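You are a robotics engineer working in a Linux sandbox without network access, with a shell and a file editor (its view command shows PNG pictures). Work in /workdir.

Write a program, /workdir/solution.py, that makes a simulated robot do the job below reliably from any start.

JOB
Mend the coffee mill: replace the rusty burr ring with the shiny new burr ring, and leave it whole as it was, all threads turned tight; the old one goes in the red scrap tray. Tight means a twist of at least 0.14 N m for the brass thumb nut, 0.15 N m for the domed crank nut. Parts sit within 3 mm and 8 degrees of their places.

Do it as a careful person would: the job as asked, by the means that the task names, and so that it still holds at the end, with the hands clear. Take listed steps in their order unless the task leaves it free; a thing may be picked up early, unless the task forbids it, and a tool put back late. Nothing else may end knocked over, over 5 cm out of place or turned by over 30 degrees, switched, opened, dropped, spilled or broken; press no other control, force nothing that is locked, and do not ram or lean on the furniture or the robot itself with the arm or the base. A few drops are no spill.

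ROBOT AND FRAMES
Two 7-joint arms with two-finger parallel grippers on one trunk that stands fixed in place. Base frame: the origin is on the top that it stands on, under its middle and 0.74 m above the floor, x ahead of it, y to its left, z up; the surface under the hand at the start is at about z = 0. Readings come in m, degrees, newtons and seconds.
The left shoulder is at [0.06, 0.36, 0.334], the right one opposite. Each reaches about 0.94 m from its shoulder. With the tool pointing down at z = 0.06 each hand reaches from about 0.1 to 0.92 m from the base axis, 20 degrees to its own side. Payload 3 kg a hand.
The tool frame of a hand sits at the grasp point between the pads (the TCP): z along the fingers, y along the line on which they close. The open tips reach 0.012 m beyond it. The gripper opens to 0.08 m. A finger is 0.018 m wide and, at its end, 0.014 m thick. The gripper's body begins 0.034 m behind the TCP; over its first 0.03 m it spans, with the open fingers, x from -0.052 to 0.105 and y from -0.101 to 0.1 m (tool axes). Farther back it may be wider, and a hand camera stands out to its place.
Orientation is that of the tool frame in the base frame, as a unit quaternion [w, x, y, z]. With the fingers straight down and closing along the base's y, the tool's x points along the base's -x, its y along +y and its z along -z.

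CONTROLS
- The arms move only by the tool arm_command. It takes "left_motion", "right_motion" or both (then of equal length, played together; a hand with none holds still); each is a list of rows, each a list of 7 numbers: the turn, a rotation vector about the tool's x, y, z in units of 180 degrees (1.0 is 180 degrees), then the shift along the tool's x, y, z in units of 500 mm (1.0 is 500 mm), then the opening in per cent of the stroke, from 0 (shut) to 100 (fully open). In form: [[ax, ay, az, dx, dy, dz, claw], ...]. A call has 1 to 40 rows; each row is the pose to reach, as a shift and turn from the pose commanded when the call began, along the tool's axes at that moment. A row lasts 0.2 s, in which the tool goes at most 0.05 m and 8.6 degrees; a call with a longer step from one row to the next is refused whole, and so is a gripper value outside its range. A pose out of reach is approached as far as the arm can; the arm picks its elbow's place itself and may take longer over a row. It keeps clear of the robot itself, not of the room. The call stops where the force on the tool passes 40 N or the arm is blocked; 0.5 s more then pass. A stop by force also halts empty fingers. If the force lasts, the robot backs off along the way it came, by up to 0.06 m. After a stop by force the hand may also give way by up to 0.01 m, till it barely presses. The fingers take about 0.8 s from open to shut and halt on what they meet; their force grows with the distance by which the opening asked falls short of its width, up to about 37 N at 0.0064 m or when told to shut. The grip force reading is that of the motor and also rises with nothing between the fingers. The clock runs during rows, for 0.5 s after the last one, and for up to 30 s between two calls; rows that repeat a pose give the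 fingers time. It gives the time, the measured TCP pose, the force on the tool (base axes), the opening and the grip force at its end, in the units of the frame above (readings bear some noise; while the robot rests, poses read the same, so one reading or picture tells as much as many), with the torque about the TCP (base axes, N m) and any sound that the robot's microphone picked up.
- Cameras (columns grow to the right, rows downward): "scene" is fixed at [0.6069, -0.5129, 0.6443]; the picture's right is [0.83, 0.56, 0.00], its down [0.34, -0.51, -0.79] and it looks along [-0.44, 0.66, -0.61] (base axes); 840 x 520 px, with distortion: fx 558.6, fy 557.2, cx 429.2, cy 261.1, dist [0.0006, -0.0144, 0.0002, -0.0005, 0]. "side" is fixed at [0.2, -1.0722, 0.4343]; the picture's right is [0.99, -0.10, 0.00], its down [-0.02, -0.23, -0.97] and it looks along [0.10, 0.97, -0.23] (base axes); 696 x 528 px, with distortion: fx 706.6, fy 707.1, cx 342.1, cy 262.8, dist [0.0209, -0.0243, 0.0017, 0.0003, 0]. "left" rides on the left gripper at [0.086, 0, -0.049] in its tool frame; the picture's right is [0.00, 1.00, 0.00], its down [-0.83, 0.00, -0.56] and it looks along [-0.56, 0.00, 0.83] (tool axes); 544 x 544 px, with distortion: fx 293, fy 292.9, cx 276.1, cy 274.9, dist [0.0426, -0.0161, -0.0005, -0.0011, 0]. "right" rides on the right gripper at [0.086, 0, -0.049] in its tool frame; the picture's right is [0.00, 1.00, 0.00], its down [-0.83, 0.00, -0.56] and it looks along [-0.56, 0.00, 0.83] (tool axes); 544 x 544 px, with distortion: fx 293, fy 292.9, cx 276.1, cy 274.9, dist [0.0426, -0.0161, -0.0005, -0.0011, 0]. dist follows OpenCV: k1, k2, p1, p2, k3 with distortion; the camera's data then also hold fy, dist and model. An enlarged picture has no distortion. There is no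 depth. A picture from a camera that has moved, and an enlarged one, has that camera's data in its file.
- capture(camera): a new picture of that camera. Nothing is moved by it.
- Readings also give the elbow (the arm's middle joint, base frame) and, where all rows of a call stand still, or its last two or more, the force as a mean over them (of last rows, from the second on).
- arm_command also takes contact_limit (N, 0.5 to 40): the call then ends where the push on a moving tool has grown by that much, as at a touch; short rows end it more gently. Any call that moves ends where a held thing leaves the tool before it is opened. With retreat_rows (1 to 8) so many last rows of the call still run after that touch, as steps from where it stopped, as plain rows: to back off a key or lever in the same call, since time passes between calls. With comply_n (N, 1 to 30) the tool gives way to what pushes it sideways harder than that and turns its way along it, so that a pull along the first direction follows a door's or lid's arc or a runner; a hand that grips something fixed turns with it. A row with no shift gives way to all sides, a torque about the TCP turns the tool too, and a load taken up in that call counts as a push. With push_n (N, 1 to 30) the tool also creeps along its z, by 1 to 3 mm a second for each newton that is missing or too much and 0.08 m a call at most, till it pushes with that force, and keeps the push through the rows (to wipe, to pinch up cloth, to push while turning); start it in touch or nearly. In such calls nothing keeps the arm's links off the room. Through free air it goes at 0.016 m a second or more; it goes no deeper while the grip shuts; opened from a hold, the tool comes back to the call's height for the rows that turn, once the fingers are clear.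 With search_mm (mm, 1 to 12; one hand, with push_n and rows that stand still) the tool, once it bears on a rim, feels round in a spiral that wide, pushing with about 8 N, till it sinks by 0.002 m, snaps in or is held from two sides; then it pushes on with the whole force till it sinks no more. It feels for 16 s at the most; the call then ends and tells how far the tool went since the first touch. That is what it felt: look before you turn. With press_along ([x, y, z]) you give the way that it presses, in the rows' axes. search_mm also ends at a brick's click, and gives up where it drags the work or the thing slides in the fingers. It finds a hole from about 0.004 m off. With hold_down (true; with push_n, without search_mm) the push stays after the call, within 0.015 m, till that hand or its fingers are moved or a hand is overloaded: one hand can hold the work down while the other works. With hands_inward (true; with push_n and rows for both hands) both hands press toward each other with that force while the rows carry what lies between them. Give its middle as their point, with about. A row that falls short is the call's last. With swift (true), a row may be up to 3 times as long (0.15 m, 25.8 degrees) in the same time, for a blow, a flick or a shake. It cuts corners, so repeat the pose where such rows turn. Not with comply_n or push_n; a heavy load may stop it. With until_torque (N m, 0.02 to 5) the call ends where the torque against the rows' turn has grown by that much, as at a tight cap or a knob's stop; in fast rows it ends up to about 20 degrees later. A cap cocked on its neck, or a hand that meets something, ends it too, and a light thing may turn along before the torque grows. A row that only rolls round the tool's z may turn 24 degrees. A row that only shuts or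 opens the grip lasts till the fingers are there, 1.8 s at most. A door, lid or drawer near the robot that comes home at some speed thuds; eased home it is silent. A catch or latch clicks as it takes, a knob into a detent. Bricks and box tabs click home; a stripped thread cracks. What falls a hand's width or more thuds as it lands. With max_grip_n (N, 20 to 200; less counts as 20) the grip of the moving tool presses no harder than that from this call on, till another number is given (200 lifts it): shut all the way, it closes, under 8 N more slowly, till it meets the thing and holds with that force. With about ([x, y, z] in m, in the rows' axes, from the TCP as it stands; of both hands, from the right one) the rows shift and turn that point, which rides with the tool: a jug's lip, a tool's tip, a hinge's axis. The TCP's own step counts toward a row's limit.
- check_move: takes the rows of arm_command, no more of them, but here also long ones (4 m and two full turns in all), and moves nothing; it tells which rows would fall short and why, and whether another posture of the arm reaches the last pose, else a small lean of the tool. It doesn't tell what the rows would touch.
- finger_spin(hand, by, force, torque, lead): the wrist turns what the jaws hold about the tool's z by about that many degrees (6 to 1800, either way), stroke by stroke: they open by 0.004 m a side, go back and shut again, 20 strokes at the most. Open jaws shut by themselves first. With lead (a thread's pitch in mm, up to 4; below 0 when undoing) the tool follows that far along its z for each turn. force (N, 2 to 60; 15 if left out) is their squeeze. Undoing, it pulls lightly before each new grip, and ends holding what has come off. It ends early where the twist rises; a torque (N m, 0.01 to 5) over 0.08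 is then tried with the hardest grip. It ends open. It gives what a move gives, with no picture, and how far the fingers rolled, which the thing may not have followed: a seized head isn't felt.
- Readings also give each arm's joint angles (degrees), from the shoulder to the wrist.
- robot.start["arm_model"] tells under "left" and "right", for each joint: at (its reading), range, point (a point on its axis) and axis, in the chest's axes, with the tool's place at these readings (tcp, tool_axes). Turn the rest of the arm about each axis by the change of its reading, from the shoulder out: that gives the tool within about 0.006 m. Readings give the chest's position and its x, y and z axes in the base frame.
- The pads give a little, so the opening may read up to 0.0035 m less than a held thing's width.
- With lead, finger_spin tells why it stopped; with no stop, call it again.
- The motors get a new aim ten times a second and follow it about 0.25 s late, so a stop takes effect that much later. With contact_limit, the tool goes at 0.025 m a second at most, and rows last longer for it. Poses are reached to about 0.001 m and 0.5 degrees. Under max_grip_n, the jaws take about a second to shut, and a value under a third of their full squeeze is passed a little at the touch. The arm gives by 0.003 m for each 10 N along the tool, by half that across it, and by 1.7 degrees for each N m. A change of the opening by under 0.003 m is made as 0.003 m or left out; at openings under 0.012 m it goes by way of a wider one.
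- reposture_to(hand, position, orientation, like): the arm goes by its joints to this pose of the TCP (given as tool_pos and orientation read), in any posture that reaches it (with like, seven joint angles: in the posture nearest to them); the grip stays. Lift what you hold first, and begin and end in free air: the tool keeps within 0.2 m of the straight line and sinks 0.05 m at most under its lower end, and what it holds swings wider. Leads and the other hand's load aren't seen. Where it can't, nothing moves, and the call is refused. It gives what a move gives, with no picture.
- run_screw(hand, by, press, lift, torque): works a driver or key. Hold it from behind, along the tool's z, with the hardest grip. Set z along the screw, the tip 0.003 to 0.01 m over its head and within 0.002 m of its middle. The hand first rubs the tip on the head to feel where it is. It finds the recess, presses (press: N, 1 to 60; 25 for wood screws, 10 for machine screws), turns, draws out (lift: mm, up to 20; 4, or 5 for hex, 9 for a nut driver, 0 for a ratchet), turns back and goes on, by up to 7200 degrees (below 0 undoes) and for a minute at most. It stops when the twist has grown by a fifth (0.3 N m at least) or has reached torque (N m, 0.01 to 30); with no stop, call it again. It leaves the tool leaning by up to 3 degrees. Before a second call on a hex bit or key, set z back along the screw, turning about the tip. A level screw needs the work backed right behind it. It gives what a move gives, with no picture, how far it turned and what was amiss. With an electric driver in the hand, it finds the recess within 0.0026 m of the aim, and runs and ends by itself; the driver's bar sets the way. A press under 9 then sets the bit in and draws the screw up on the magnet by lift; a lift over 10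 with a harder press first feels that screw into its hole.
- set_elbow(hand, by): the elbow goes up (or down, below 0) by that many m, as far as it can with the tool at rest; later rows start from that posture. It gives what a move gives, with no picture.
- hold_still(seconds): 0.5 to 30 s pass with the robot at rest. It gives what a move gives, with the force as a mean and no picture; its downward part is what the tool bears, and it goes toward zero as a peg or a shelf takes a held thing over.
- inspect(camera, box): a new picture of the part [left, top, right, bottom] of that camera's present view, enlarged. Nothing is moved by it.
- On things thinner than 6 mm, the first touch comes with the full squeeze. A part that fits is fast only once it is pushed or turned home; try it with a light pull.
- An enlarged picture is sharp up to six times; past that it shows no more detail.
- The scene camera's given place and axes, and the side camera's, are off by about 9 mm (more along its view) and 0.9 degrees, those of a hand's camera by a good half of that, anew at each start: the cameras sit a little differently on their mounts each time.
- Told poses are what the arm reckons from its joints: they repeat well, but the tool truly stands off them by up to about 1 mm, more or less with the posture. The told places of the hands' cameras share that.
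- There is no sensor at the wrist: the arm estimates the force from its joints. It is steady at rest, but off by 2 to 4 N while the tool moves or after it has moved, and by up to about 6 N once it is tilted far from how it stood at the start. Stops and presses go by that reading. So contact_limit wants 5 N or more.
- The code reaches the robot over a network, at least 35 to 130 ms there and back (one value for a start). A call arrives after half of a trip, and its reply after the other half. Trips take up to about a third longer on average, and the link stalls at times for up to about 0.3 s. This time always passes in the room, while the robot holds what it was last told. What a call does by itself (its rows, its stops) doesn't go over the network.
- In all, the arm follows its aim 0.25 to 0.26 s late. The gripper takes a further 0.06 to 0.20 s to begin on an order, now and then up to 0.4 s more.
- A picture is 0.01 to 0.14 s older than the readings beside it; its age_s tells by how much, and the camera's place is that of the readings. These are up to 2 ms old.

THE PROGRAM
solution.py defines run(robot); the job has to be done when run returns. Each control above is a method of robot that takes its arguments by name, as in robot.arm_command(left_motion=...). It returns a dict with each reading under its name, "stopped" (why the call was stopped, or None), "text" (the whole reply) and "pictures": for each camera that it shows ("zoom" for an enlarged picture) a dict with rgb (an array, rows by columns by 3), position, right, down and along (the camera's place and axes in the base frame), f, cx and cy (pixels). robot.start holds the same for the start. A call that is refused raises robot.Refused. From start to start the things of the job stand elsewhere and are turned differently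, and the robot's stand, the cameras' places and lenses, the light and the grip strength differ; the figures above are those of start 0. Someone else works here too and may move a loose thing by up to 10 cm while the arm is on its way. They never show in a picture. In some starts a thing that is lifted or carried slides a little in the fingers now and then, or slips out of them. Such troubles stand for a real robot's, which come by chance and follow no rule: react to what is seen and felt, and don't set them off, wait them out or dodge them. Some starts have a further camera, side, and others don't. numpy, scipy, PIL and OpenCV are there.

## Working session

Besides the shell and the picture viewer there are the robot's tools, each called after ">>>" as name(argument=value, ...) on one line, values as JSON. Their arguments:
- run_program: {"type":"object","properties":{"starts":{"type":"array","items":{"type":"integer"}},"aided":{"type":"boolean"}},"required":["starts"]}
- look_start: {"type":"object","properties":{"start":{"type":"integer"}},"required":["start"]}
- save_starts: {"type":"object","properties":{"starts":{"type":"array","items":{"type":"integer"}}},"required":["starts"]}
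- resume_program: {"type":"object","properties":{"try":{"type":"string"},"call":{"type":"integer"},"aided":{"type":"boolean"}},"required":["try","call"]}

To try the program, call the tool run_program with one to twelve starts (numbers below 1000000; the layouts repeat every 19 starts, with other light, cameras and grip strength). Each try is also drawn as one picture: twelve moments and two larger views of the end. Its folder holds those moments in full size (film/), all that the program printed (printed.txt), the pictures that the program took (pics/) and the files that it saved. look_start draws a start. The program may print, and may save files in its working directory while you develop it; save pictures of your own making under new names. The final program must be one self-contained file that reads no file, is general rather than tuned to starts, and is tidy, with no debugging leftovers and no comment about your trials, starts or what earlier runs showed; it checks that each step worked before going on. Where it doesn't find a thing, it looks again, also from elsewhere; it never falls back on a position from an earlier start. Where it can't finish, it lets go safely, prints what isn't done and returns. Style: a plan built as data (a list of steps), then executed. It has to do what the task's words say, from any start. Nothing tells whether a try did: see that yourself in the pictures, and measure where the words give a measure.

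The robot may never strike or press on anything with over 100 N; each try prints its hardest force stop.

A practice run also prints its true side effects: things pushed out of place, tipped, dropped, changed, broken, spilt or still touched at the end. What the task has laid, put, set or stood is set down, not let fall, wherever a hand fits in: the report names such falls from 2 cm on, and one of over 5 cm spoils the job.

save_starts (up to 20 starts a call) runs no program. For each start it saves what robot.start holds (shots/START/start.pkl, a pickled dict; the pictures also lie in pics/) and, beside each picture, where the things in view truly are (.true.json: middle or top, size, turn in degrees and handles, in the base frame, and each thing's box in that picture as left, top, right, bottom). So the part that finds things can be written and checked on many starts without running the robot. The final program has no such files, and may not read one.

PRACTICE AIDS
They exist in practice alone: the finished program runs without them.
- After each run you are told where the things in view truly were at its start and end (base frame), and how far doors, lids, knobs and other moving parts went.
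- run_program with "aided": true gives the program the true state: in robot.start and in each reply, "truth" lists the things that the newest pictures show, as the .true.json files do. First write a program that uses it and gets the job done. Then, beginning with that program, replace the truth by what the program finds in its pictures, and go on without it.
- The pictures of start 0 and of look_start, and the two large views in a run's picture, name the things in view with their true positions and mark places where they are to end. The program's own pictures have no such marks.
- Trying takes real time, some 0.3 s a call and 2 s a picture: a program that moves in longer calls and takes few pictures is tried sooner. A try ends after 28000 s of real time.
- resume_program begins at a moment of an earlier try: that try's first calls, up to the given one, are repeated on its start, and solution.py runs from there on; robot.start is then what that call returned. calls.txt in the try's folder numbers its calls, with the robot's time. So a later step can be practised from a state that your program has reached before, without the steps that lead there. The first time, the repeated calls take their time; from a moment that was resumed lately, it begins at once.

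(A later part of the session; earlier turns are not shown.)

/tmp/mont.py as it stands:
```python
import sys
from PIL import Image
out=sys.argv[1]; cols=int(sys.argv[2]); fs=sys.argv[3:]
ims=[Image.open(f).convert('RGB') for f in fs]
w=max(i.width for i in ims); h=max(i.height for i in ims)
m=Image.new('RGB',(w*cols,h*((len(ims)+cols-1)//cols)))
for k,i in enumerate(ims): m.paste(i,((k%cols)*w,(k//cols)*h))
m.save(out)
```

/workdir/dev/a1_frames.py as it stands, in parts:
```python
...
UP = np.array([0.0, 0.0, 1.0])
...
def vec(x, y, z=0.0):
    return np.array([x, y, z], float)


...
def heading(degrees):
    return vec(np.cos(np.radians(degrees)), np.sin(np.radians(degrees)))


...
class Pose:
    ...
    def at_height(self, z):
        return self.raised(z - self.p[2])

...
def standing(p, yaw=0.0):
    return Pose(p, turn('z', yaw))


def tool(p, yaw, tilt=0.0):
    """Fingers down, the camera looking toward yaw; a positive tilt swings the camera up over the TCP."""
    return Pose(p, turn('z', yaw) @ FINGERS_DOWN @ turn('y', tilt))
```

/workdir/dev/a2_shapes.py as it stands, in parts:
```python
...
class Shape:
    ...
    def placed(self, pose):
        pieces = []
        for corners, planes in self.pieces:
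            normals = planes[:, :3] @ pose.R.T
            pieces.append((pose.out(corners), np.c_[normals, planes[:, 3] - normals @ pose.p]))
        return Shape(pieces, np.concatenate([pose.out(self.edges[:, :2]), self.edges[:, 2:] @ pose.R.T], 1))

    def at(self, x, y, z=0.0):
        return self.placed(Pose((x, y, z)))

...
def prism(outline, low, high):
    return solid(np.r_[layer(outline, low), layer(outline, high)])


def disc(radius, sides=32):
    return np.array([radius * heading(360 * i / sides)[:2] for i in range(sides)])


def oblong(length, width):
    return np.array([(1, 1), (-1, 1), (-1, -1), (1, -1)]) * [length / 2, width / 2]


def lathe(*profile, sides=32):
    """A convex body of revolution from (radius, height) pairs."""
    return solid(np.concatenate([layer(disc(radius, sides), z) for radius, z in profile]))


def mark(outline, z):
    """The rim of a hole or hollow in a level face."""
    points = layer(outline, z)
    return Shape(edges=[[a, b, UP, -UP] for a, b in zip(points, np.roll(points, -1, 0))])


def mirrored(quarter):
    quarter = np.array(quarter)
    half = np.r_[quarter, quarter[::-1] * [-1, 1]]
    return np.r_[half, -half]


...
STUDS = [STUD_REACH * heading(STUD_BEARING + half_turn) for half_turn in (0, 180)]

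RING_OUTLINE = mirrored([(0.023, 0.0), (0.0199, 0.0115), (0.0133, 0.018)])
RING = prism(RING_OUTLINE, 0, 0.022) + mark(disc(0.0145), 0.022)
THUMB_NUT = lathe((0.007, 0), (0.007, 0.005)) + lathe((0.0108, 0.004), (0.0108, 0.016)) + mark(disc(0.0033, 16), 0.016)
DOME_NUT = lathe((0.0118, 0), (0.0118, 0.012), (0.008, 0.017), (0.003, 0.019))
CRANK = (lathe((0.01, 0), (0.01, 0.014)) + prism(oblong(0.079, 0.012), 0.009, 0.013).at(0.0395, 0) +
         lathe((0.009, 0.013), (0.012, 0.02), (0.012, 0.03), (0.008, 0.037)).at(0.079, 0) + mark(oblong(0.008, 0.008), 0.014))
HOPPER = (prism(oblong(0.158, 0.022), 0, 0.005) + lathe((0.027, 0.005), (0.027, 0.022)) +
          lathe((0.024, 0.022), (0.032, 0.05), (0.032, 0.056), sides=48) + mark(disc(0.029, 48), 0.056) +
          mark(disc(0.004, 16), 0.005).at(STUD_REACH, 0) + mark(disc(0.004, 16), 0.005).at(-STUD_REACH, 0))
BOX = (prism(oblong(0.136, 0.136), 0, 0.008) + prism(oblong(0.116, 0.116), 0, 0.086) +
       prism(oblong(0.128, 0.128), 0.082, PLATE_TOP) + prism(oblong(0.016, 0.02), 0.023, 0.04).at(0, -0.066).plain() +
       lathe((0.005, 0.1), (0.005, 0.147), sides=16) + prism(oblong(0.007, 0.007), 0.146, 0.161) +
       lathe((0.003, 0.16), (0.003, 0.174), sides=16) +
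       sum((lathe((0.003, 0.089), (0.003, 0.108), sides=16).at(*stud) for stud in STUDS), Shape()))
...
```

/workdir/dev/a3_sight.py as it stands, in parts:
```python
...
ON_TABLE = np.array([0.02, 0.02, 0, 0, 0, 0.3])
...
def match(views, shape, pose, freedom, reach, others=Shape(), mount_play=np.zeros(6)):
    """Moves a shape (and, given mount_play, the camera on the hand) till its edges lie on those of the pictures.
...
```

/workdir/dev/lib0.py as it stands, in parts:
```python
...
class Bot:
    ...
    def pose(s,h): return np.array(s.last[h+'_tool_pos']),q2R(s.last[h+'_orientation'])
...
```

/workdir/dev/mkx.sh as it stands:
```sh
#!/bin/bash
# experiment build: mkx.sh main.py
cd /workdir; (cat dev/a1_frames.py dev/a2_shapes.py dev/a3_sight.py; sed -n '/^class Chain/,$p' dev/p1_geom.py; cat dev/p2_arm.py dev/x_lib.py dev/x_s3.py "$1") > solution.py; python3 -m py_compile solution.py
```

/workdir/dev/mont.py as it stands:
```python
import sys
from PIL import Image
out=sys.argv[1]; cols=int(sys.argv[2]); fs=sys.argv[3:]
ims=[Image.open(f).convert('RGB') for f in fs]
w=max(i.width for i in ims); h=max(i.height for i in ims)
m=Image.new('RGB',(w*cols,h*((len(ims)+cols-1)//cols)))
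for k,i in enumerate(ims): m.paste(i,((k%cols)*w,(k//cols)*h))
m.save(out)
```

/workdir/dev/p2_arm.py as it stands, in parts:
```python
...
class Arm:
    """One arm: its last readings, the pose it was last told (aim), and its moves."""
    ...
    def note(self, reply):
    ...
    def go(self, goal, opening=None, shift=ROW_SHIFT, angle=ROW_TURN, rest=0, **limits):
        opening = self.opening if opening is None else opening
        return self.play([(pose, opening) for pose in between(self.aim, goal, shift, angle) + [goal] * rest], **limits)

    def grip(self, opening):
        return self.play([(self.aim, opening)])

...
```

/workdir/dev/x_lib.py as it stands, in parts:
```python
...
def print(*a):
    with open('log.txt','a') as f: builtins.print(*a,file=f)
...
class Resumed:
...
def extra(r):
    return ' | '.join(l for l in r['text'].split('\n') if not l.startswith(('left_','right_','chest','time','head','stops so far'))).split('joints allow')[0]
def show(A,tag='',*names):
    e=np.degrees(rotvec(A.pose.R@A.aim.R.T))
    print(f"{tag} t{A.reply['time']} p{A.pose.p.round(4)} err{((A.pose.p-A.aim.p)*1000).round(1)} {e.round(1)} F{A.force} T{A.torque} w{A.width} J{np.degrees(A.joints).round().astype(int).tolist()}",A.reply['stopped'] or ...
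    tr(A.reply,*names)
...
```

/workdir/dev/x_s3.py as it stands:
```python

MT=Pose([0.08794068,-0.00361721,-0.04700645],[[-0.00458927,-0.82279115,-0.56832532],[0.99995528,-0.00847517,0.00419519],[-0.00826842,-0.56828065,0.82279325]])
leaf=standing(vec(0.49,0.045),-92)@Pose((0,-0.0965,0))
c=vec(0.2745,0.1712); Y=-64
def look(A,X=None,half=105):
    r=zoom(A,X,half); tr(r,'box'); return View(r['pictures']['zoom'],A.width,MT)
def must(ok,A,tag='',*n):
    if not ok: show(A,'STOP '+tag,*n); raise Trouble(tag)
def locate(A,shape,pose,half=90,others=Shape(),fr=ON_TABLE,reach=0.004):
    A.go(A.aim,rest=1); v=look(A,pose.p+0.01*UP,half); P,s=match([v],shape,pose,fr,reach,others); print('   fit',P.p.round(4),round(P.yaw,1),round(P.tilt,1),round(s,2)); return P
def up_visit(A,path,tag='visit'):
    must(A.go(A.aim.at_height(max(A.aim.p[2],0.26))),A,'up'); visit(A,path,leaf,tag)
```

```bash
cd /workdir; cat runs/022_start3/log.txt | cut -c1-220; tail -3 runs/022_start3/calls.txt
```

```text
grip t615.0 p[0.2103 0.1936 0.1133] err[ 0.1  0.3 -0.7] [-0.1  0.2  0.2] F[-0.7  0.4  1.2] T[ 0.11  0.01 -0.08] w0.0209 J[54, 25, 21, 122, -15, 35, -124]  right 
[('coffee', [0.273, 0.171, 0.087], -64.0), ('brass ', [0.209, 0.193, 0.103], -23.0)]
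aim 18.5 is 18.6 F[ 0.7 -2.9  0. ] T[ 0.21 -0.1  -0.08] w0.0209 g33.8 [('coffee', [0.273, 0.171, 0.087], -64.0), ('brass ', [0.209, 0.193, 0.103], -33.0)] 
aim 8.5 is 8.6 F[ 0.3 -2.5  0.4] T[ 0.13 -0.14 -0.08] w0.0209 g34.2 [('coffee', [0.273, 0.171, 0.087], -64.0), ('brass ', [0.209, 0.193, 0.103], -43.0)] 
aim 3.5 is 3.7 F[ 1.3 -3.7 -0.3] T[ 0.31 -0.06 -0.14] w0.0209 g33.8 [('coffee', [0.273, 0.171, 0.087], -64.0), ('brass ', [0.209, 0.193, 0.103], -46.0)] 
aim -1.5 is -1.3 F[ 0.9 -3.8  0.3] T[-0.04 -0.01 -0.06] w0.0207 g33.9 [('coffee', [0.273, 0.171, 0.087], -64.0), ('brass ', [0.209, 0.193, 0.103], -49.0)] 
aim -4.5 is -4.2 F[-0.6 -6.8  1.4] T[ 0.11 -0.15  0.1 ] w0.0207 g33.6 [('coffee', [0.273, 0.171, 0.087], -64.0), ('brass ', [0.209, 0.193, 0.103], -51.0)] 
aim -7.5 is -7.2 F[ 0.4 -7.3  1.5] T[ 0.34 -0.18  0.06] w0.0207 g33.8 [('coffee', [0.273, 0.171, 0.087], -64.0), ('brass ', [0.209, 0.193, 0.103], -53.0)] 
aim -9.5 is -9.1 F[-1.1 -6.6  1.7] T[ 0.35 -0.15  0.15] w0.0207 g34.6 [('coffee', [0.273, 0.171, 0.087], -64.0), ('brass ', [0.209, 0.193, 0.103], -54.0)] 
aim -11.5 is -11.3 F[ 1.5 -5.7  1.6] T[-0.04 -0.01  0.14] w0.0207 g33.7 [('coffee', [0.273, 0.171, 0.087], -64.0), ('brass ', [0.209, 0.193, 0.103], -56.0)] 
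aim -13.5 is -13.1 F[-0.1 -5.1  1.7] T[ 0.14 -0.03  0.08] w0.0207 g34.1 [('coffee', [0.273, 0.171, 0.087], -64.0), ('brass ', [0.209, 0.193, 0.103], -57.0)] 
aim -15.5 is -15.2 F[ 1.6 -3.9  0.7] T[ 0.11 -0.09  0.09] w0.0207 g34.3 [('coffee', [0.273, 0.171, 0.087], -64.0), ('brass ', [0.209, 0.193, 0.103], -59.0)] 
aim -17.5 is -17.0 F[-0.2 -4.9  1. ] T[ 0.17 -0.06  0.04] w0.0207 g33.8 [('coffee', [0.273, 0.171, 0.087], -64.0), ('brass ', [0.209, 0.193, 0.103], -60.0)] 
aim -19.5 is -18.8 F[-0.2 -4.8  2.5] T[-0.05  0.14  0.09] w0.0207 g34.5 [('coffee', [0.273, 0.171, 0.087], -64.0), ('brass ', [0.209, 0.193, 0.103], -61.0)] 
aim -21.5 is -20.7 F[ 0.2 -4.9  1.6] T[-0.16  0.07  0.19] w0.0207 g33.7 [('coffee', [0.273, 0.171, 0.087], -64.0), ('brass ', [0.209, 0.193, 0.103], -63.0)] 
aim -23.5 is -22.8 F[ 0.4 -3.4  0.4] T[ 0.16 -0.01  0.2 ] w0.0207 g33.6 [('coffee', [0.273, 0.171, 0.087], -64.0), ('brass ', [0.209, 0.193, 0.103], -64.0)] 
aim -25.5 is -24.7 F[-0.7 -6.6  1.9] T[0.   0.05 0.19] w0.0207 g34.1 [('coffee', [0.273, 0.171, 0.087], -64.0), ('brass ', [0.209, 0.193, 0.103], -66.0)] 
aim -27.5 is -26.9 F[ 0.9 -5.   1.5] T[0.02 0.06 0.22] w0.0207 g33.6 [('coffee', [0.273, 0.171, 0.087], -64.0), ('brass ', [0.209, 0.193, 0.103], -67.0)] 
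aim -29.5 is -28.8 F[ 0.4 -5.8  1.5] T[ 0.13 -0.02  0.18] w0.0209 g34.0 [('coffee', [0.273, 0.171, 0.087], -64.0), ('brass ', [0.209, 0.193, 0.103], -67.0)] 
aim -31.5 is -30.9 F[ 1.3 -4.5 -0.4] T[0.06 0.24 0.14] w0.021 g33.8 [('coffee', [0.273, 0.171, 0.087], -64.0), ('brass ', [0.209, 0.193, 0.103], -67.0)] 
aim -33.5 is -32.9 F[ 0.7 -5.5  1.2] T[0.26 0.   0.18] w0.0211 g34.5 [('coffee', [0.273, 0.171, 0.087], -64.0), ('brass ', [0.209, 0.193, 0.103], -67.0)] 
aim -35.5 is -35.0 F[ 0.1 -6.2  1.2] T[ 0.35 -0.09  0.16] w0.0211 g34.3 [('coffee', [0.273, 0.171, 0.087], -64.0), ('brass ', [0.209, 0.193, 0.103], -67.0)] 
is -35.3 F[-0.2 -4.8  1.3] T[ 0.37 -0.19  0.  ] [('coffee', [0.273, 0.171, 0.087], -64.0), ('brass ', [0.209, 0.193, 0.103], -68.0)]
is -35.3 F[-0.3 -6.9  1.3] T[ 0.25 -0.04 -0.06] [('coffee', [0.273, 0.171, 0.087], -64.0), ('brass ', [0.209, 0.193, 0.103], -68.0)]
is -35.3 F[-0.3 -4.9  1.3] T[ 0.32 -0.14 -0.02] [('coffee', [0.273, 0.171, 0.087], -64.0), ('brass ', [0.209, 0.194, 0.103], -68.0)]
open t637.2 p[0.2094 0.1929 0.1129] err[-0.8 -0.4 -1.1] [-0.   0.3  0.2] F[ 1.1 -2.7  1.1] T[ 0.3  -0.04 -0.09] w0.0301 J[64, 24, 11, 122, -7, 35, -65]  right 
[('coffee', [0.273, 0.171, 0.087], -64.0), ('brass ', [0.209, 0.194, 0.103], -68.0)]
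344 633.8 s hold_still
345 635.4 s hold_still
346 637.2 s arm_command
```

```bash
cd /workdir; cat > /tmp/x5.py <<'E'
def st(A):
    return [(x['name'][:6],x['centre'],x['yaw']) for x in A.reply.get('truth',[]) if ('thumb' in x['name'] or 'box' in x['name']) and x['centre'][2]>0.05]
def main(robot):
    robot=Resumed(robot); A=Arm(robot,'right'); S=c+0.068*heading(161); A.opening=0.03
    A.aim=tool(S+0.114*UP,208.5)
    robot.capture(camera='scene')
    for by in (40,90,90,90,30):
        A.note(robot.finger_spin(hand='right',by=by,force=20,torque=0.22,lead=1)); A.aim=A.pose
        show(A,f'spin {by} yaw{A.pose.yaw:.1f}'); print(extra(A.reply),st(A))
        A.go(tool(S+0.114*UP,208.5),0.03,angle=23.9); print(st(A))
E
dev/mkx.sh /tmp/x5.py
```

```text
(no output)
```

>>> resume_program(try="021_start3", call=312, aided=true)

```text
start 3: the program ran to its end; ended at 648 s after 11 calls; force stops 0; side effects: none; picture: runs/023_start3/film.png
truly, at the start (base frame, m): coffee mill box middle [0.275, 0.17, 0.087], turned -64.0 degrees; grounds drawer middle [0.26, 0.163, 0.031], turned -64.0 degrees; shiny new burr ring middle [0.262, -0.001, 0.011], turned 11.0 degrees; copper hopper middle [0.275, 0.17, 0.118], turned -19.0 degrees; mill crank middle [0.292, 0.134, 0.166], turned -64.0 degrees; brass thumb nut middle [0.339, 0.148, 0.103], turned -64.0 degrees; brass thumb nut middle [0.211, 0.192, 0.103], turned -64.0 degrees; domed crank nut middle [0.275, 0.17, 0.171], turned -64.0 degrees; rusty burr ring middle [0.275, 0.17, 0.093], turned -64.0 degrees; scrap top [0.176, -0.197, 0.004], turned -63.0 degrees; leaflet middle [0.49, 0.045, 0.133], turned -92.0 degrees
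truly, at the end (base frame, m): coffee mill box middle [0.273, 0.171, 0.087], turned -64.0 degrees; grounds drawer middle [0.259, 0.164, 0.031], turned -64.0 degrees; copper hopper middle [0.273, 0.171, 0.118], turned -19.0 degrees; mill crank middle [0.195, -0.03, 0.019], turned -51.0 degrees; brass thumb nut middle [0.209, 0.193, 0.103], turned -59.0 degrees; brass thumb nut middle [0.171, 0.139, 0.008], turned -29.0 degrees; domed crank nut middle [0.321, -0.08, 0.01], turned 17.0 degrees; rusty burr ring middle [0.176, -0.197, 0.015], turned 27.0 degrees; scrap top [0.176, -0.197, 0.004], turned -63.0 degrees; leaflet middle [0.497, 0.057, 0.133], turned -90.0 degrees; red scrap tray middle [0.176, -0.197, 0.011], turned -63.0 degrees
```

```bash
cd /workdir; cat runs/023_start3/log.txt | cut -c1-600; tail -12 runs/023_start3/calls.txt
```

```text
spin 40 yaw-11.3 t609.4 p[0.2101 0.1929 0.1132] err[0. 0. 0.] [0. 0. 0.] F[ 0.1 -0.2  2.1] T[-0.18 -0.09 -0.03] w0.033 J[54, 25, 20, 122, -14, 35, -84]  fingers rolled: 40.0 | strokes: 1
fingers rolled: 40.0 | strokes: 1 [('coffee', [0.273, 0.171, 0.087], -64.0), ('brass ', [0.209, 0.193, 0.103], 128.0)]
[('coffee', [0.273, 0.171, 0.087], -64.0), ('brass ', [0.209, 0.193, 0.103], 128.0)]
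spin 90 yaw-61.8 t618.0 p[0.2097 0.192  0.1146] err[0. 0. 0.] [0. 0. 0.] F[ 1.3 -1.7  0.3] T[-0.01 -0.11 -0.12] w0.0339 J[54, 24, 20, 123, -14, 35, -34]  fingers rolled: 90.0 | strokes: 2
fingers rolled: 90.0 | strokes: 2 [('coffee', [0.273, 0.171, 0.087], -64.0), ('brass ', [0.209, 0.193, 0.103], 40.0)]
[('coffee', [0.273, 0.171, 0.087], -64.0), ('brass ', [0.209, 0.193, 0.103], 40.0)]
spin 90 yaw-61.7 t627.2 p[0.2094 0.1919 0.1144] err[0. 0. 0.] [0. 0. 0.] F[ 0.6 -1.4  0.6] T[ 0.14  0.08 -0.21] w0.0329 J[49, 26, 26, 122, -19, 36, -30]  fingers rolled: 90.0 | strokes: 2
fingers rolled: 90.0 | strokes: 2 [('coffee', [0.273, 0.171, 0.087], -64.0), ('brass ', [0.209, 0.193, 0.103], -48.0)]
[('coffee', [0.273, 0.171, 0.087], -64.0), ('brass ', [0.209, 0.193, 0.103], -48.0)]
spin 90 yaw14.3 t640.1 p[0.2103 0.1935 0.1137] err[0. 0. 0.] [0. 0. 0.] F[0.3 0.6 1.3] T[-0.3   0.04 -0.17] w0.0329 J[35, 30, 40, 121, -31, 39, -99] the twist at the wrist rose to the torque asked for fingers rolled: 2.0 | strokes: 2 | stopped: the twist at the wrist rose to the torque asked for
fingers rolled: 2.0 | strokes: 2 | stopped: the twist at the wrist rose to the torque asked for [('coffee', [0.273, 0.171, 0.087], -64.0), ('brass ', [0.209, 0.193, 0.103], -58.0)]
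[('coffee', [0.273, 0.171, 0.087], -64.0), ('brass ', [0.209, 0.193, 0.103], -58.0)]
spin 30 yaw-1.6 t647.5 p[0.211  0.1927 0.1136] err[0. 0. 0.] [0. 0. 0.] F[ 0.4 -1.4  1.1] T[ 0.01  0.14 -0.06] w0.0343 J[37, 30, 38, 121, -29, 38, -84]  fingers rolled: 30.0 | strokes: 1
fingers rolled: 30.0 | strokes: 1 [('coffee', [0.273, 0.171, 0.087], -64.0), ('brass ', [0.209, 0.193, 0.103], -59.0)]
[('coffee', [0.273, 0.171, 0.087], -64.0), ('brass ', [0.209, 0.193, 0.103], -59.0)]
312 603.3 s arm_command
313 603.3 s capture
314 609.4 s finger_spin
315 610.6 s arm_command
316 618.0 s finger_spin
317 619.4 s arm_command
318 627.2 s finger_spin
319 628.5 s arm_command
320 640.1 s finger_spin
321 641.4 s arm_command
322 647.5 s finger_spin
323 648.4 s arm_command
```

```bash
cd /workdir; grep -i "crank" runs/011_start3/printed.txt | cut -c1-140 | head -30; ls runs/011_start3/pics/*.png;  sed -n '/^def run/,$p' runs/011_start3/solution.py | tail -22; cd runs/011_start3/pics;  python3 /workdir/dev/mont.py /tmp/m.png 3 *zoom.png
```

```text
   T domed crank nut [0.32, -0.08, 0.011] 16.0 0 [0.002, 0.021]
   T mill crank [0.293, 0.133, 0.163] -64.0 5 [0.141, 0.186]
   T mill crank [0.293, 0.134, 0.178] -64.0 5 [0.155, 0.201]
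   T mill crank [0.292, 0.133, 0.248] -64.0 5 [0.225, 0.271]
   T mill crank [0.195, -0.031, 0.027] -50.0 4 [0.005, 0.05]
   T mill crank [0.195, -0.03, 0.019] -51.0 0 [0.0, 0.037]
   T mill crank [0.195, -0.03, 0.019] -51.0 0 [0.0, 0.037]
runs/011_start3/pics/032_zoom.png
runs/011_start3/pics/035_zoom.png
runs/011_start3/pics/038_zoom.png
runs/011_start3/pics/045_zoom.png
runs/011_start3/pics/050_zoom.png
runs/011_start3/pics/052_zoom.png
def run(robot):
    H=Hand(robot,'right'); H.yaw=290; H.sync(); H.claw=25; K=kin('right')
    c=np.array([0.275,0.170,0])
    H.dz(0.06)
    P=np.array([0.32,-0.08,0]); repo(H,K,P+[0,0,0.25],90)
    H.go(P+[0,0,0.02]); H.go(P+[0,0,0.012],step=0.0015,contact_limit=6); tr(H.last,'crank nut')
    H.go(w=0.04); H.go(P+[0,0,0.25])
    H.go(c+[0,0,0.22],116,w=0.035); H.go(c+[0,0,0.161],step=0.02); H.zoom()
    H.go(w=0.0); tr(H.last,'mill crank','box'); H.zoom()
    H.dz(0.015,step=0.003); tr(H.last,'mill crank','box'); H.dz(0.07); H.zoom(H.p+H.R[:,0]*0.03,200); tr(H.last,'mill crank','box')
    P=np.array([0.17,0.0,0]); H.go(P+[0,0,0.24],130); H.go(P+[0,0,0.026]); tr(H.last,'mill crank')
    H.go(P+[0,0,0.012],step=0.0015,contact_limit=6); tr(H.last,'mill crank'); H.go(w=0.035); H.dz(0.06);  H.zoom(P+H.R[:,0]*0.03,170); tr(H.last,'mill crank')
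    H.go(P+[0,0,0.24])
    B=c+Rz(161)@[0.068,0,0]
    H.go(B+[0,0,0.24],135,w=0.032); H.go(B+[0,0,0.15]); H.zoom(B+[0,0,0.11],120); H.go(B+[0,0,0.114],step=0.01); H.zoom()
    for z,y in ((0.114,187),(0.111,135),(0.108,187),(0.105,135)):
        H.go(B+[0,0,z]); H.go(yaw=y,ang=4); tr(H.last,'box')
```

View /tmp/m.png

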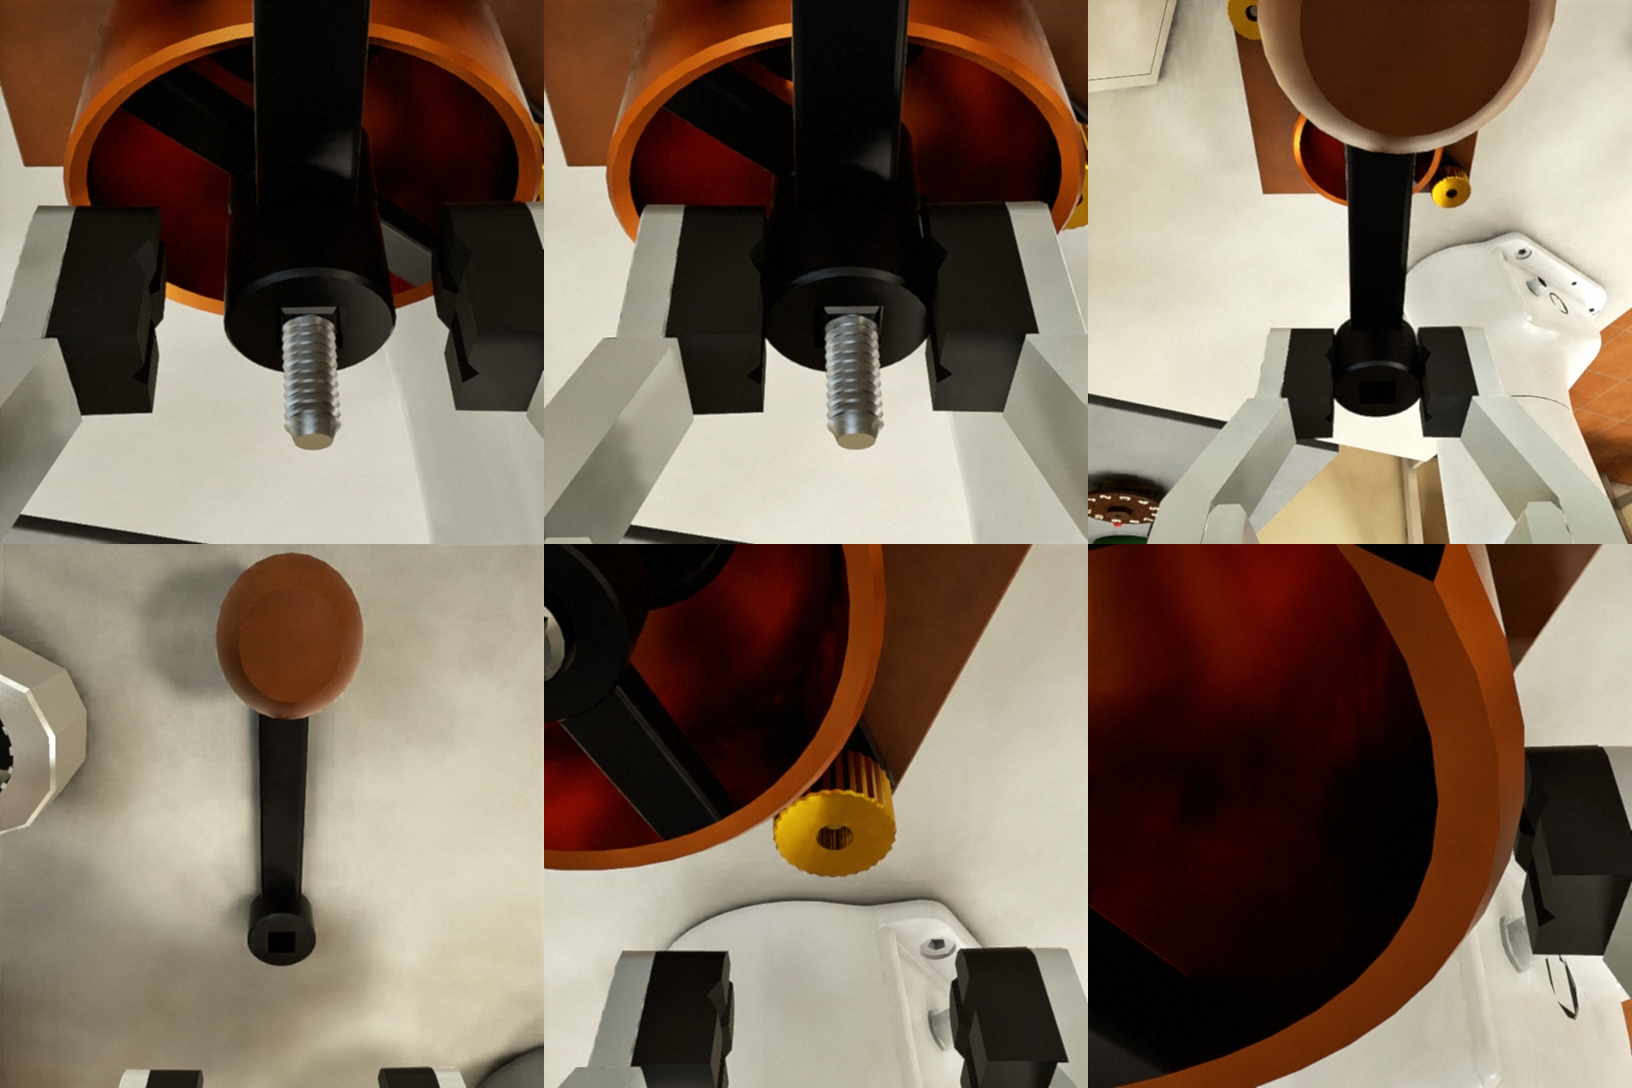

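```bash
cd /workdir; python3 - <<'E'
import re
s=open('dev/a2_shapes.py').read()
s=s.replace("""CRANK = (lathe((0.01, 0), (0.01, 0.014)) + prism(oblong(0.079, 0.012), 0.009, 0.013).at(0.0395, 0) +
         lathe((0.009, 0.013), (0.012, 0.02), (0.012, 0.03), (0.008, 0.037)).at(0.079, 0) + mark(oblong(0.008, 0.008), 0.014))""",
"""CRANK = (lathe((0.01, 0), (0.01, 0.014)) + prism(oblong(0.079, 0.012), 0, 0.004).at(0.0395, 0) +
         lathe((0.008, 0.004), (0.012, 0.02), (0.0115, 0.033), (0.008, 0.037)).at(0.079, 0) + mark(oblong(0.008, 0.008), 0.014))""")
s=s.replace("DOME_NUT = lathe((0.0118, 0), (0.0118, 0.012), (0.008, 0.017), (0.003, 0.019))","DOME_NUT = lathe((0.012, 0), (0.012, 0.014), (0.0085, 0.0175), (0.004, 0.019))")
s=s.replace("mirrored([(0.023, 0.0), (0.0199, 0.0115), (0.0133, 0.018)])","mirrored([(0.0228, 0.0), (0.0197, 0.0114), (0.0131, 0.018)])").replace("mark(disc(0.0145), 0.022)","mark(disc(0.0138), 0.022)")
open('dev/a2_shapes.py','w').write(s)
E
cat > /tmp/x6.py <<'E'
def st(A):
    return [(x['name'][:6],x['centre'],x['yaw'],x['tilt']) for x in A.reply.get('truth',[]) if ('crank' in x['name'] or 'box' in x['name']) and x['centre'][2]>0.05]
def main(robot):
    robot=Resumed(robot); A=Arm(robot,'right'); A.opening=0.03
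    must(A.go(A.aim.at_height(0.24),shift=0.02),A); V=[]
    M=BOX+HOPPER.placed(standing(0.09*UP,45))+THUMB_NUT.at(*STUDS[1][:2],0.095)
    for y in (161,116):
        A.go(tool(c+0.23*UP,y),rest=1); V.append(look(A,c+0.1*UP,170))
    B,s=match(V,M,standing(c,Y),ON_TABLE,0.004); print('mill',B.p,B.yaw,s)
    n=vec(0.17,0)
    up_visit(A,[tool(n+z*UP,129) for z in (0.26,0.12,0.014)]); A.grip(0.035)
    must(A.go(tool(n+0.08*UP,129)),A); P=locate(A,CRANK,standing(n,-51),170)
    must(A.go(tool(P.p+0.014*UP,P.yaw+180),shift=0.01,rest=1),A); A.grip(0); show(A,'grip','mill crank'); look(A,None,70)
    y=B.yaw+180
    up_visit(A,[tool(B.p+z*UP,y) for z in (0.26,0.2,0.16)])
    must(A.go(tool(B.p+0.195*UP,y),shift=0.02,rest=1),A); show(A,'over'); look(A,None,100); print(st(A))
    for z in (0.184,0.178,0.175,0.173,0.170,0.166,0.162,0.161,0.160):
        must(A.go(tool(B.p+z*UP,y),shift=0.001,rest=1),A); show(A,f'z{z}'); print(st(A))
        if A.force[2]>9: raise Trouble
    look(A,None,70); A.grip(0.035); print(st(A)); A.go(A.aim.at_height(0.24)); look(A,B.p+0.15*UP,200);print(st(A))
    n=vec(0.321,-0.08)
    up_visit(A,[tool(n+z*UP,90) for z in (0.26,0.12,0.014)]); A.grip(0.04)
    must(A.go(tool(n+0.06*UP,90)),A); P=locate(A,DOME_NUT,standing(n),60,fr=ON_TABLE*[1,1,1,1,1,0])
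    must(A.go(tool(P.p+0.0133*UP,90),shift=0.01,rest=1),A); A.grip(0.02); show(A,'grip','nut'); look(A,None,70)
    y=205
    up_visit(A,[tool(B.p+z*UP,y) for z in (0.26,0.2,0.17)])
    must(A.go(tool(B.p+0.195*UP,y),shift=0.02,rest=1),A); show(A,'over'); look(A,None,100); print(st(A))
    for z in (0.187,0.184,0.182,0.181,0.180,0.179):
        must(A.go(tool(B.p+z*UP,y),shift=0.001,rest=1),A); show(A,f'z{z}'); print(st(A))
        if A.force[2]>7: break
    look(A,None,70)
E
dev/mkx.sh /tmp/x6.py
```

```text
(no output)
```

>>> resume_program(try="022_start3", call=346, aided=true)

```text
start 3: the program ran to its end; ended at 697 s after 52 calls; force stops 0; side effects: cm top is still touched; picture: runs/024_start3/film.png
truly, at the start (base frame, m): coffee mill box middle [0.275, 0.17, 0.087], turned -64.0 degrees; grounds drawer middle [0.26, 0.163, 0.031], turned -64.0 degrees; shiny new burr ring middle [0.262, -0.001, 0.011], turned 11.0 degrees; copper hopper middle [0.275, 0.17, 0.118], turned -19.0 degrees; mill crank middle [0.292, 0.134, 0.166], turned -64.0 degrees; brass thumb nut middle [0.339, 0.148, 0.103], turned -64.0 degrees; brass thumb nut middle [0.211, 0.192, 0.103], turned -64.0 degrees; domed crank nut middle [0.275, 0.17, 0.171], turned -64.0 degrees; rusty burr ring middle [0.275, 0.17, 0.093], turned -64.0 degrees; scrap top [0.176, -0.197, 0.004], turned -63.0 degrees; leaflet middle [0.49, 0.045, 0.133], turned -92.0 degrees
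truly, at the end (base frame, m): coffee mill box middle [0.273, 0.171, 0.087], turned -64.0 degrees; grounds drawer middle [0.259, 0.164, 0.031], turned -64.0 degrees; shiny new burr ring middle [0.273, 0.172, 0.093], turned -64.0 degrees; copper hopper middle [0.273, 0.171, 0.118], turned -20.0 degrees; mill crank middle [0.291, 0.134, 0.163], turned -64.0 degrees; brass thumb nut middle [0.209, 0.194, 0.103], turned -68.0 degrees; brass thumb nut middle [0.171, 0.139, 0.008], turned -29.0 degrees; domed crank nut middle [0.277, 0.174, 0.183], turned 131.0 degrees; rusty burr ring middle [0.176, -0.197, 0.015], turned 27.0 degrees; scrap top [0.176, -0.197, 0.004], turned -63.0 degrees; leaflet middle [0.497, 0.057, 0.133], turned -90.0 degrees; red scrap tray middle [0.176, -0.197, 0.011], turned -63.0 degrees
```

```bash
cd /workdir; cat runs/024_start3/log.txt | grep -v "T coffee\|reaches" | cut -c1-130; tail -2 runs/024_start3/calls.txt; cd runs/024_start3/pics;  python3 /workdir/dev/mont.py /tmp/m.png 4 *zoom.png
```

```text
mill [0.27359935 0.17117187 0.        ] -64.3515122770827 0.5605134963989258
visit slack13 clear21 q[ 73. -25.   0. 155.   0.  49. -56.] t645.5 p[1.699e-01 2.000e-04 2.602e-01] err[-0.1  0.2  0.2] [0.3 0.  0
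   fit [0.1697 0.0017 0.    ] -50.7 0.0 0.87
grip t652.3 p[0.1694 0.002  0.0145] err[-0.3  0.3  0.5] [ 0.   0.1 -0.1] F[-0.7 -1.9  3.1] T[ 0.03 -0.09  0.03] w0.0193 J[72, 21, 
   T mill crank [0.195, -0.03, 0.019] -51.0 0 [0.0, 0.037]
visit slack52 clear126 q[ 68.   9.   0. 119.  -0.  53. -48.] t656.1 p[0.2741 0.1711 0.2596] err[ 0.5 -0.1 -0.4] [-0.1  0.1  0.2] F
over t657.8 p[0.2735 0.1708 0.1949] err[-0.1 -0.4 -0.1] [-0.1  0.1  0.2] F[ 0.7 -0.9  2.3] T[0.03 0.05 0.01] w0.0193 J[65, 14, 3, 
[('coffee', [0.273, 0.171, 0.087], -64.0, 0), ('mill c', [0.291, 0.134, 0.199], -64.0, 0)]
z0.184 t661.0 p[0.2735 0.1715 0.1839] err[-0.1  0.3 -0.1] [-0.1  0.1  0.2] F[0.7 0.5 1.8] T[-0.12  0.17  0.1 ] w0.0193 J[65, 15, 3
[('coffee', [0.273, 0.171, 0.087], -64.0, 0), ('mill c', [0.291, 0.135, 0.188], -64.0, 0)]
z0.178 t663.1 p[0.2735 0.1715 0.1776] err[-0.1  0.3 -0.4] [-0.1  0.1  0.2] F[ 0.  -1.4  0.5] T[ 0.11 -0.1   0.06] w0.0193 J[65, 16
[('coffee', [0.273, 0.171, 0.087], -64.0, 0), ('mill c', [0.291, 0.135, 0.182], -64.0, 0)]
z0.175 t664.7 p[0.2732 0.1715 0.1753] err[-0.4  0.3  0.3] [-0.1  0.1  0.2] F[-0.6 -2.2  0.5] T[ 0.27 -0.16  0.09] w0.0193 J[65, 16
[('coffee', [0.273, 0.171, 0.087], -64.0, 0), ('mill c', [0.291, 0.135, 0.179], -64.0, 0)]
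z0.173 t666.1 p[0.2732 0.1717 0.173 ] err[-0.4  0.5  0. ] [-0.1  0.1  0.2] F[-0.3 -2.4  0. ] T[ 0.35 -0.27  0.09] w0.0193 J[65, 17
[('coffee', [0.273, 0.171, 0.087], -64.0, 0), ('mill c', [0.291, 0.135, 0.177], -64.0, 0)]
z0.17 t667.4 p[0.2733 0.1717 0.1705] err[-0.3  0.5  0.5] [-0.1  0.1  0.2] F[ 0.3 -2.5  0.3] T[ 0.32 -0.2  -0.03] w0.0193 J[65, 17,
[('coffee', [0.273, 0.171, 0.087], -64.0, 0), ('mill c', [0.291, 0.135, 0.175], -64.0, 0)]
z0.166 t669.2 p[0.2733 0.1713 0.1664] err[-0.3  0.1  0.4] [-0.1  0.1  0.2] F[-0.1 -2.8  1. ] T[ 0.29 -0.09 -0.01] w0.0193 J[65, 17
[('coffee', [0.273, 0.171, 0.087], -64.0, 0), ('mill c', [0.291, 0.135, 0.171], -64.0, 0)]
z0.162 t671.0 p[0.2735 0.1714 0.1622] err[-0.1  0.2  0.2] [-0.1  0.1  0.2] F[ 0.7 -1.6  1.1] T[ 0.28 -0.02 -0.01] w0.0193 J[65, 18
[('coffee', [0.273, 0.171, 0.087], -64.0, 0), ('mill c', [0.291, 0.135, 0.166], -64.0, 0)]
z0.161 t672.1 p[0.2732 0.1716 0.1618] err[-0.4  0.4  0.8] [-0.   0.2  0.2] F[-0.3 -1.5  3.2] T[0.21 0.   0.02] w0.0193 J[65, 18, 3
[('coffee', [0.273, 0.171, 0.087], -64.0, 0), ('mill c', [0.291, 0.135, 0.166], -64.0, 0)]
z0.16 t673.3 p[0.2732 0.1716 0.1618] err[-0.4  0.4  1.8] [-0.   0.2  0.2] F[-2.1 -1.8  4.6] T[0.21 0.03 0.01] w0.0193 J[65, 18, 3,
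[('coffee', [0.273, 0.171, 0.087], -64.0, 0), ('mill c', [0.291, 0.135, 0.166], -64.0, 0)]
[('coffee', [0.273, 0.171, 0.087], -64.0, 0), ('mill c', [0.291, 0.134, 0.163], -64.0, 5)]
[('coffee', [0.273, 0.171, 0.087], -64.0, 0), ('mill c', [0.291, 0.134, 0.163], -64.0, 5)]
visit slack14 clear5 q[ 47. -23.  -0. 154.  -0.  49. -43.] t678.5 p[ 0.3209 -0.0804  0.2597] err[-0.1 -0.4 -0.3] [ 0.2 -0.   0.2] 
   fit [ 0.3219 -0.0761  0.    ] 0.0 0.0 0.33
grip t685.0 p[ 0.3222 -0.0757  0.0133] err[0.3 0.4 0. ] [ 0.2 -0.   0.2] F[ 0.  -1.3  2. ] T[ 0.13 -0.06  0.04] w0.023 J[46, 21, 0
   T brass thumb nut [0.209, 0.194, 0.103] -68.0 0 [0.095, 0.111]
   T brass thumb nut [0.171, 0.139, 0.008] -29.0 180 [0.0, 0.016]
   T domed crank nut [0.322, -0.08, 0.01] 17.0 0 [0.0, 0.019]
visit slack52 clear86 q[  70.    9.   -2.  119.    0.   53. -137.] t690.0 p[0.2734 0.1713 0.2599] err[-0.2  0.1 -0.1] [-0.1 -0.1 -
over t691.6 p[0.2731 0.1714 0.1948] err[-0.5  0.2 -0.2] [-0.1 -0.1 -0.3] F[-0.6 -2.9  1. ] T[ 0.25 -0.11 -0.06] w0.023 J[68, 14, 0
[('coffee', [0.273, 0.171, 0.087], -64.0, 0), ('mill c', [0.291, 0.134, 0.163], -64.0, 5), ('domed ', [0.277, 0.173, 0.191], 131.0
z0.187 t694.3 p[0.2733 0.1712 0.1875] err[-0.3  0.   0.5] [-0.1 -0.1 -0.3] F[ 0.1 -2.8  1.4] T[ 0.25 -0.05  0.12] w0.023 J[68, 15,
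[('coffee', [0.273, 0.171, 0.087], -64.0, 0), ('mill c', [0.291, 0.134, 0.163], -64.0, 5), ('domed ', [0.277, 0.173, 0.184], 131.0
z0.184 t695.8 p[0.2734 0.1714 0.1868] err[-0.2  0.2  2.8] [-0.1 -0.1 -0.3] F[-0.5 -3.7  6.3] T[ 0.19 -0.05  0.13] w0.023 J[68, 15,
[('coffee', [0.273, 0.171, 0.087], -64.0, 0), ('mill c', [0.291, 0.134, 0.163], -64.0, 5), ('domed ', [0.277, 0.173, 0.183], 131.0
z0.182 t697.2 p[0.2736 0.1719 0.1868] err[0.  0.7 4.8] [-0.1 -0.1 -0.3] F[-0.9 -5.  10.4] T[ 0.17 -0.04  0.13] w0.023 J[68, 15, 0,
[('coffee', [0.273, 0.171, 0.087], -64.0, 0), ('mill c', [0.291, 0.134, 0.163], -64.0, 5), ('domed ', [0.277, 0.174, 0.183], 131.0
397 697.2 s arm_command
398 697.2 s inspect
```

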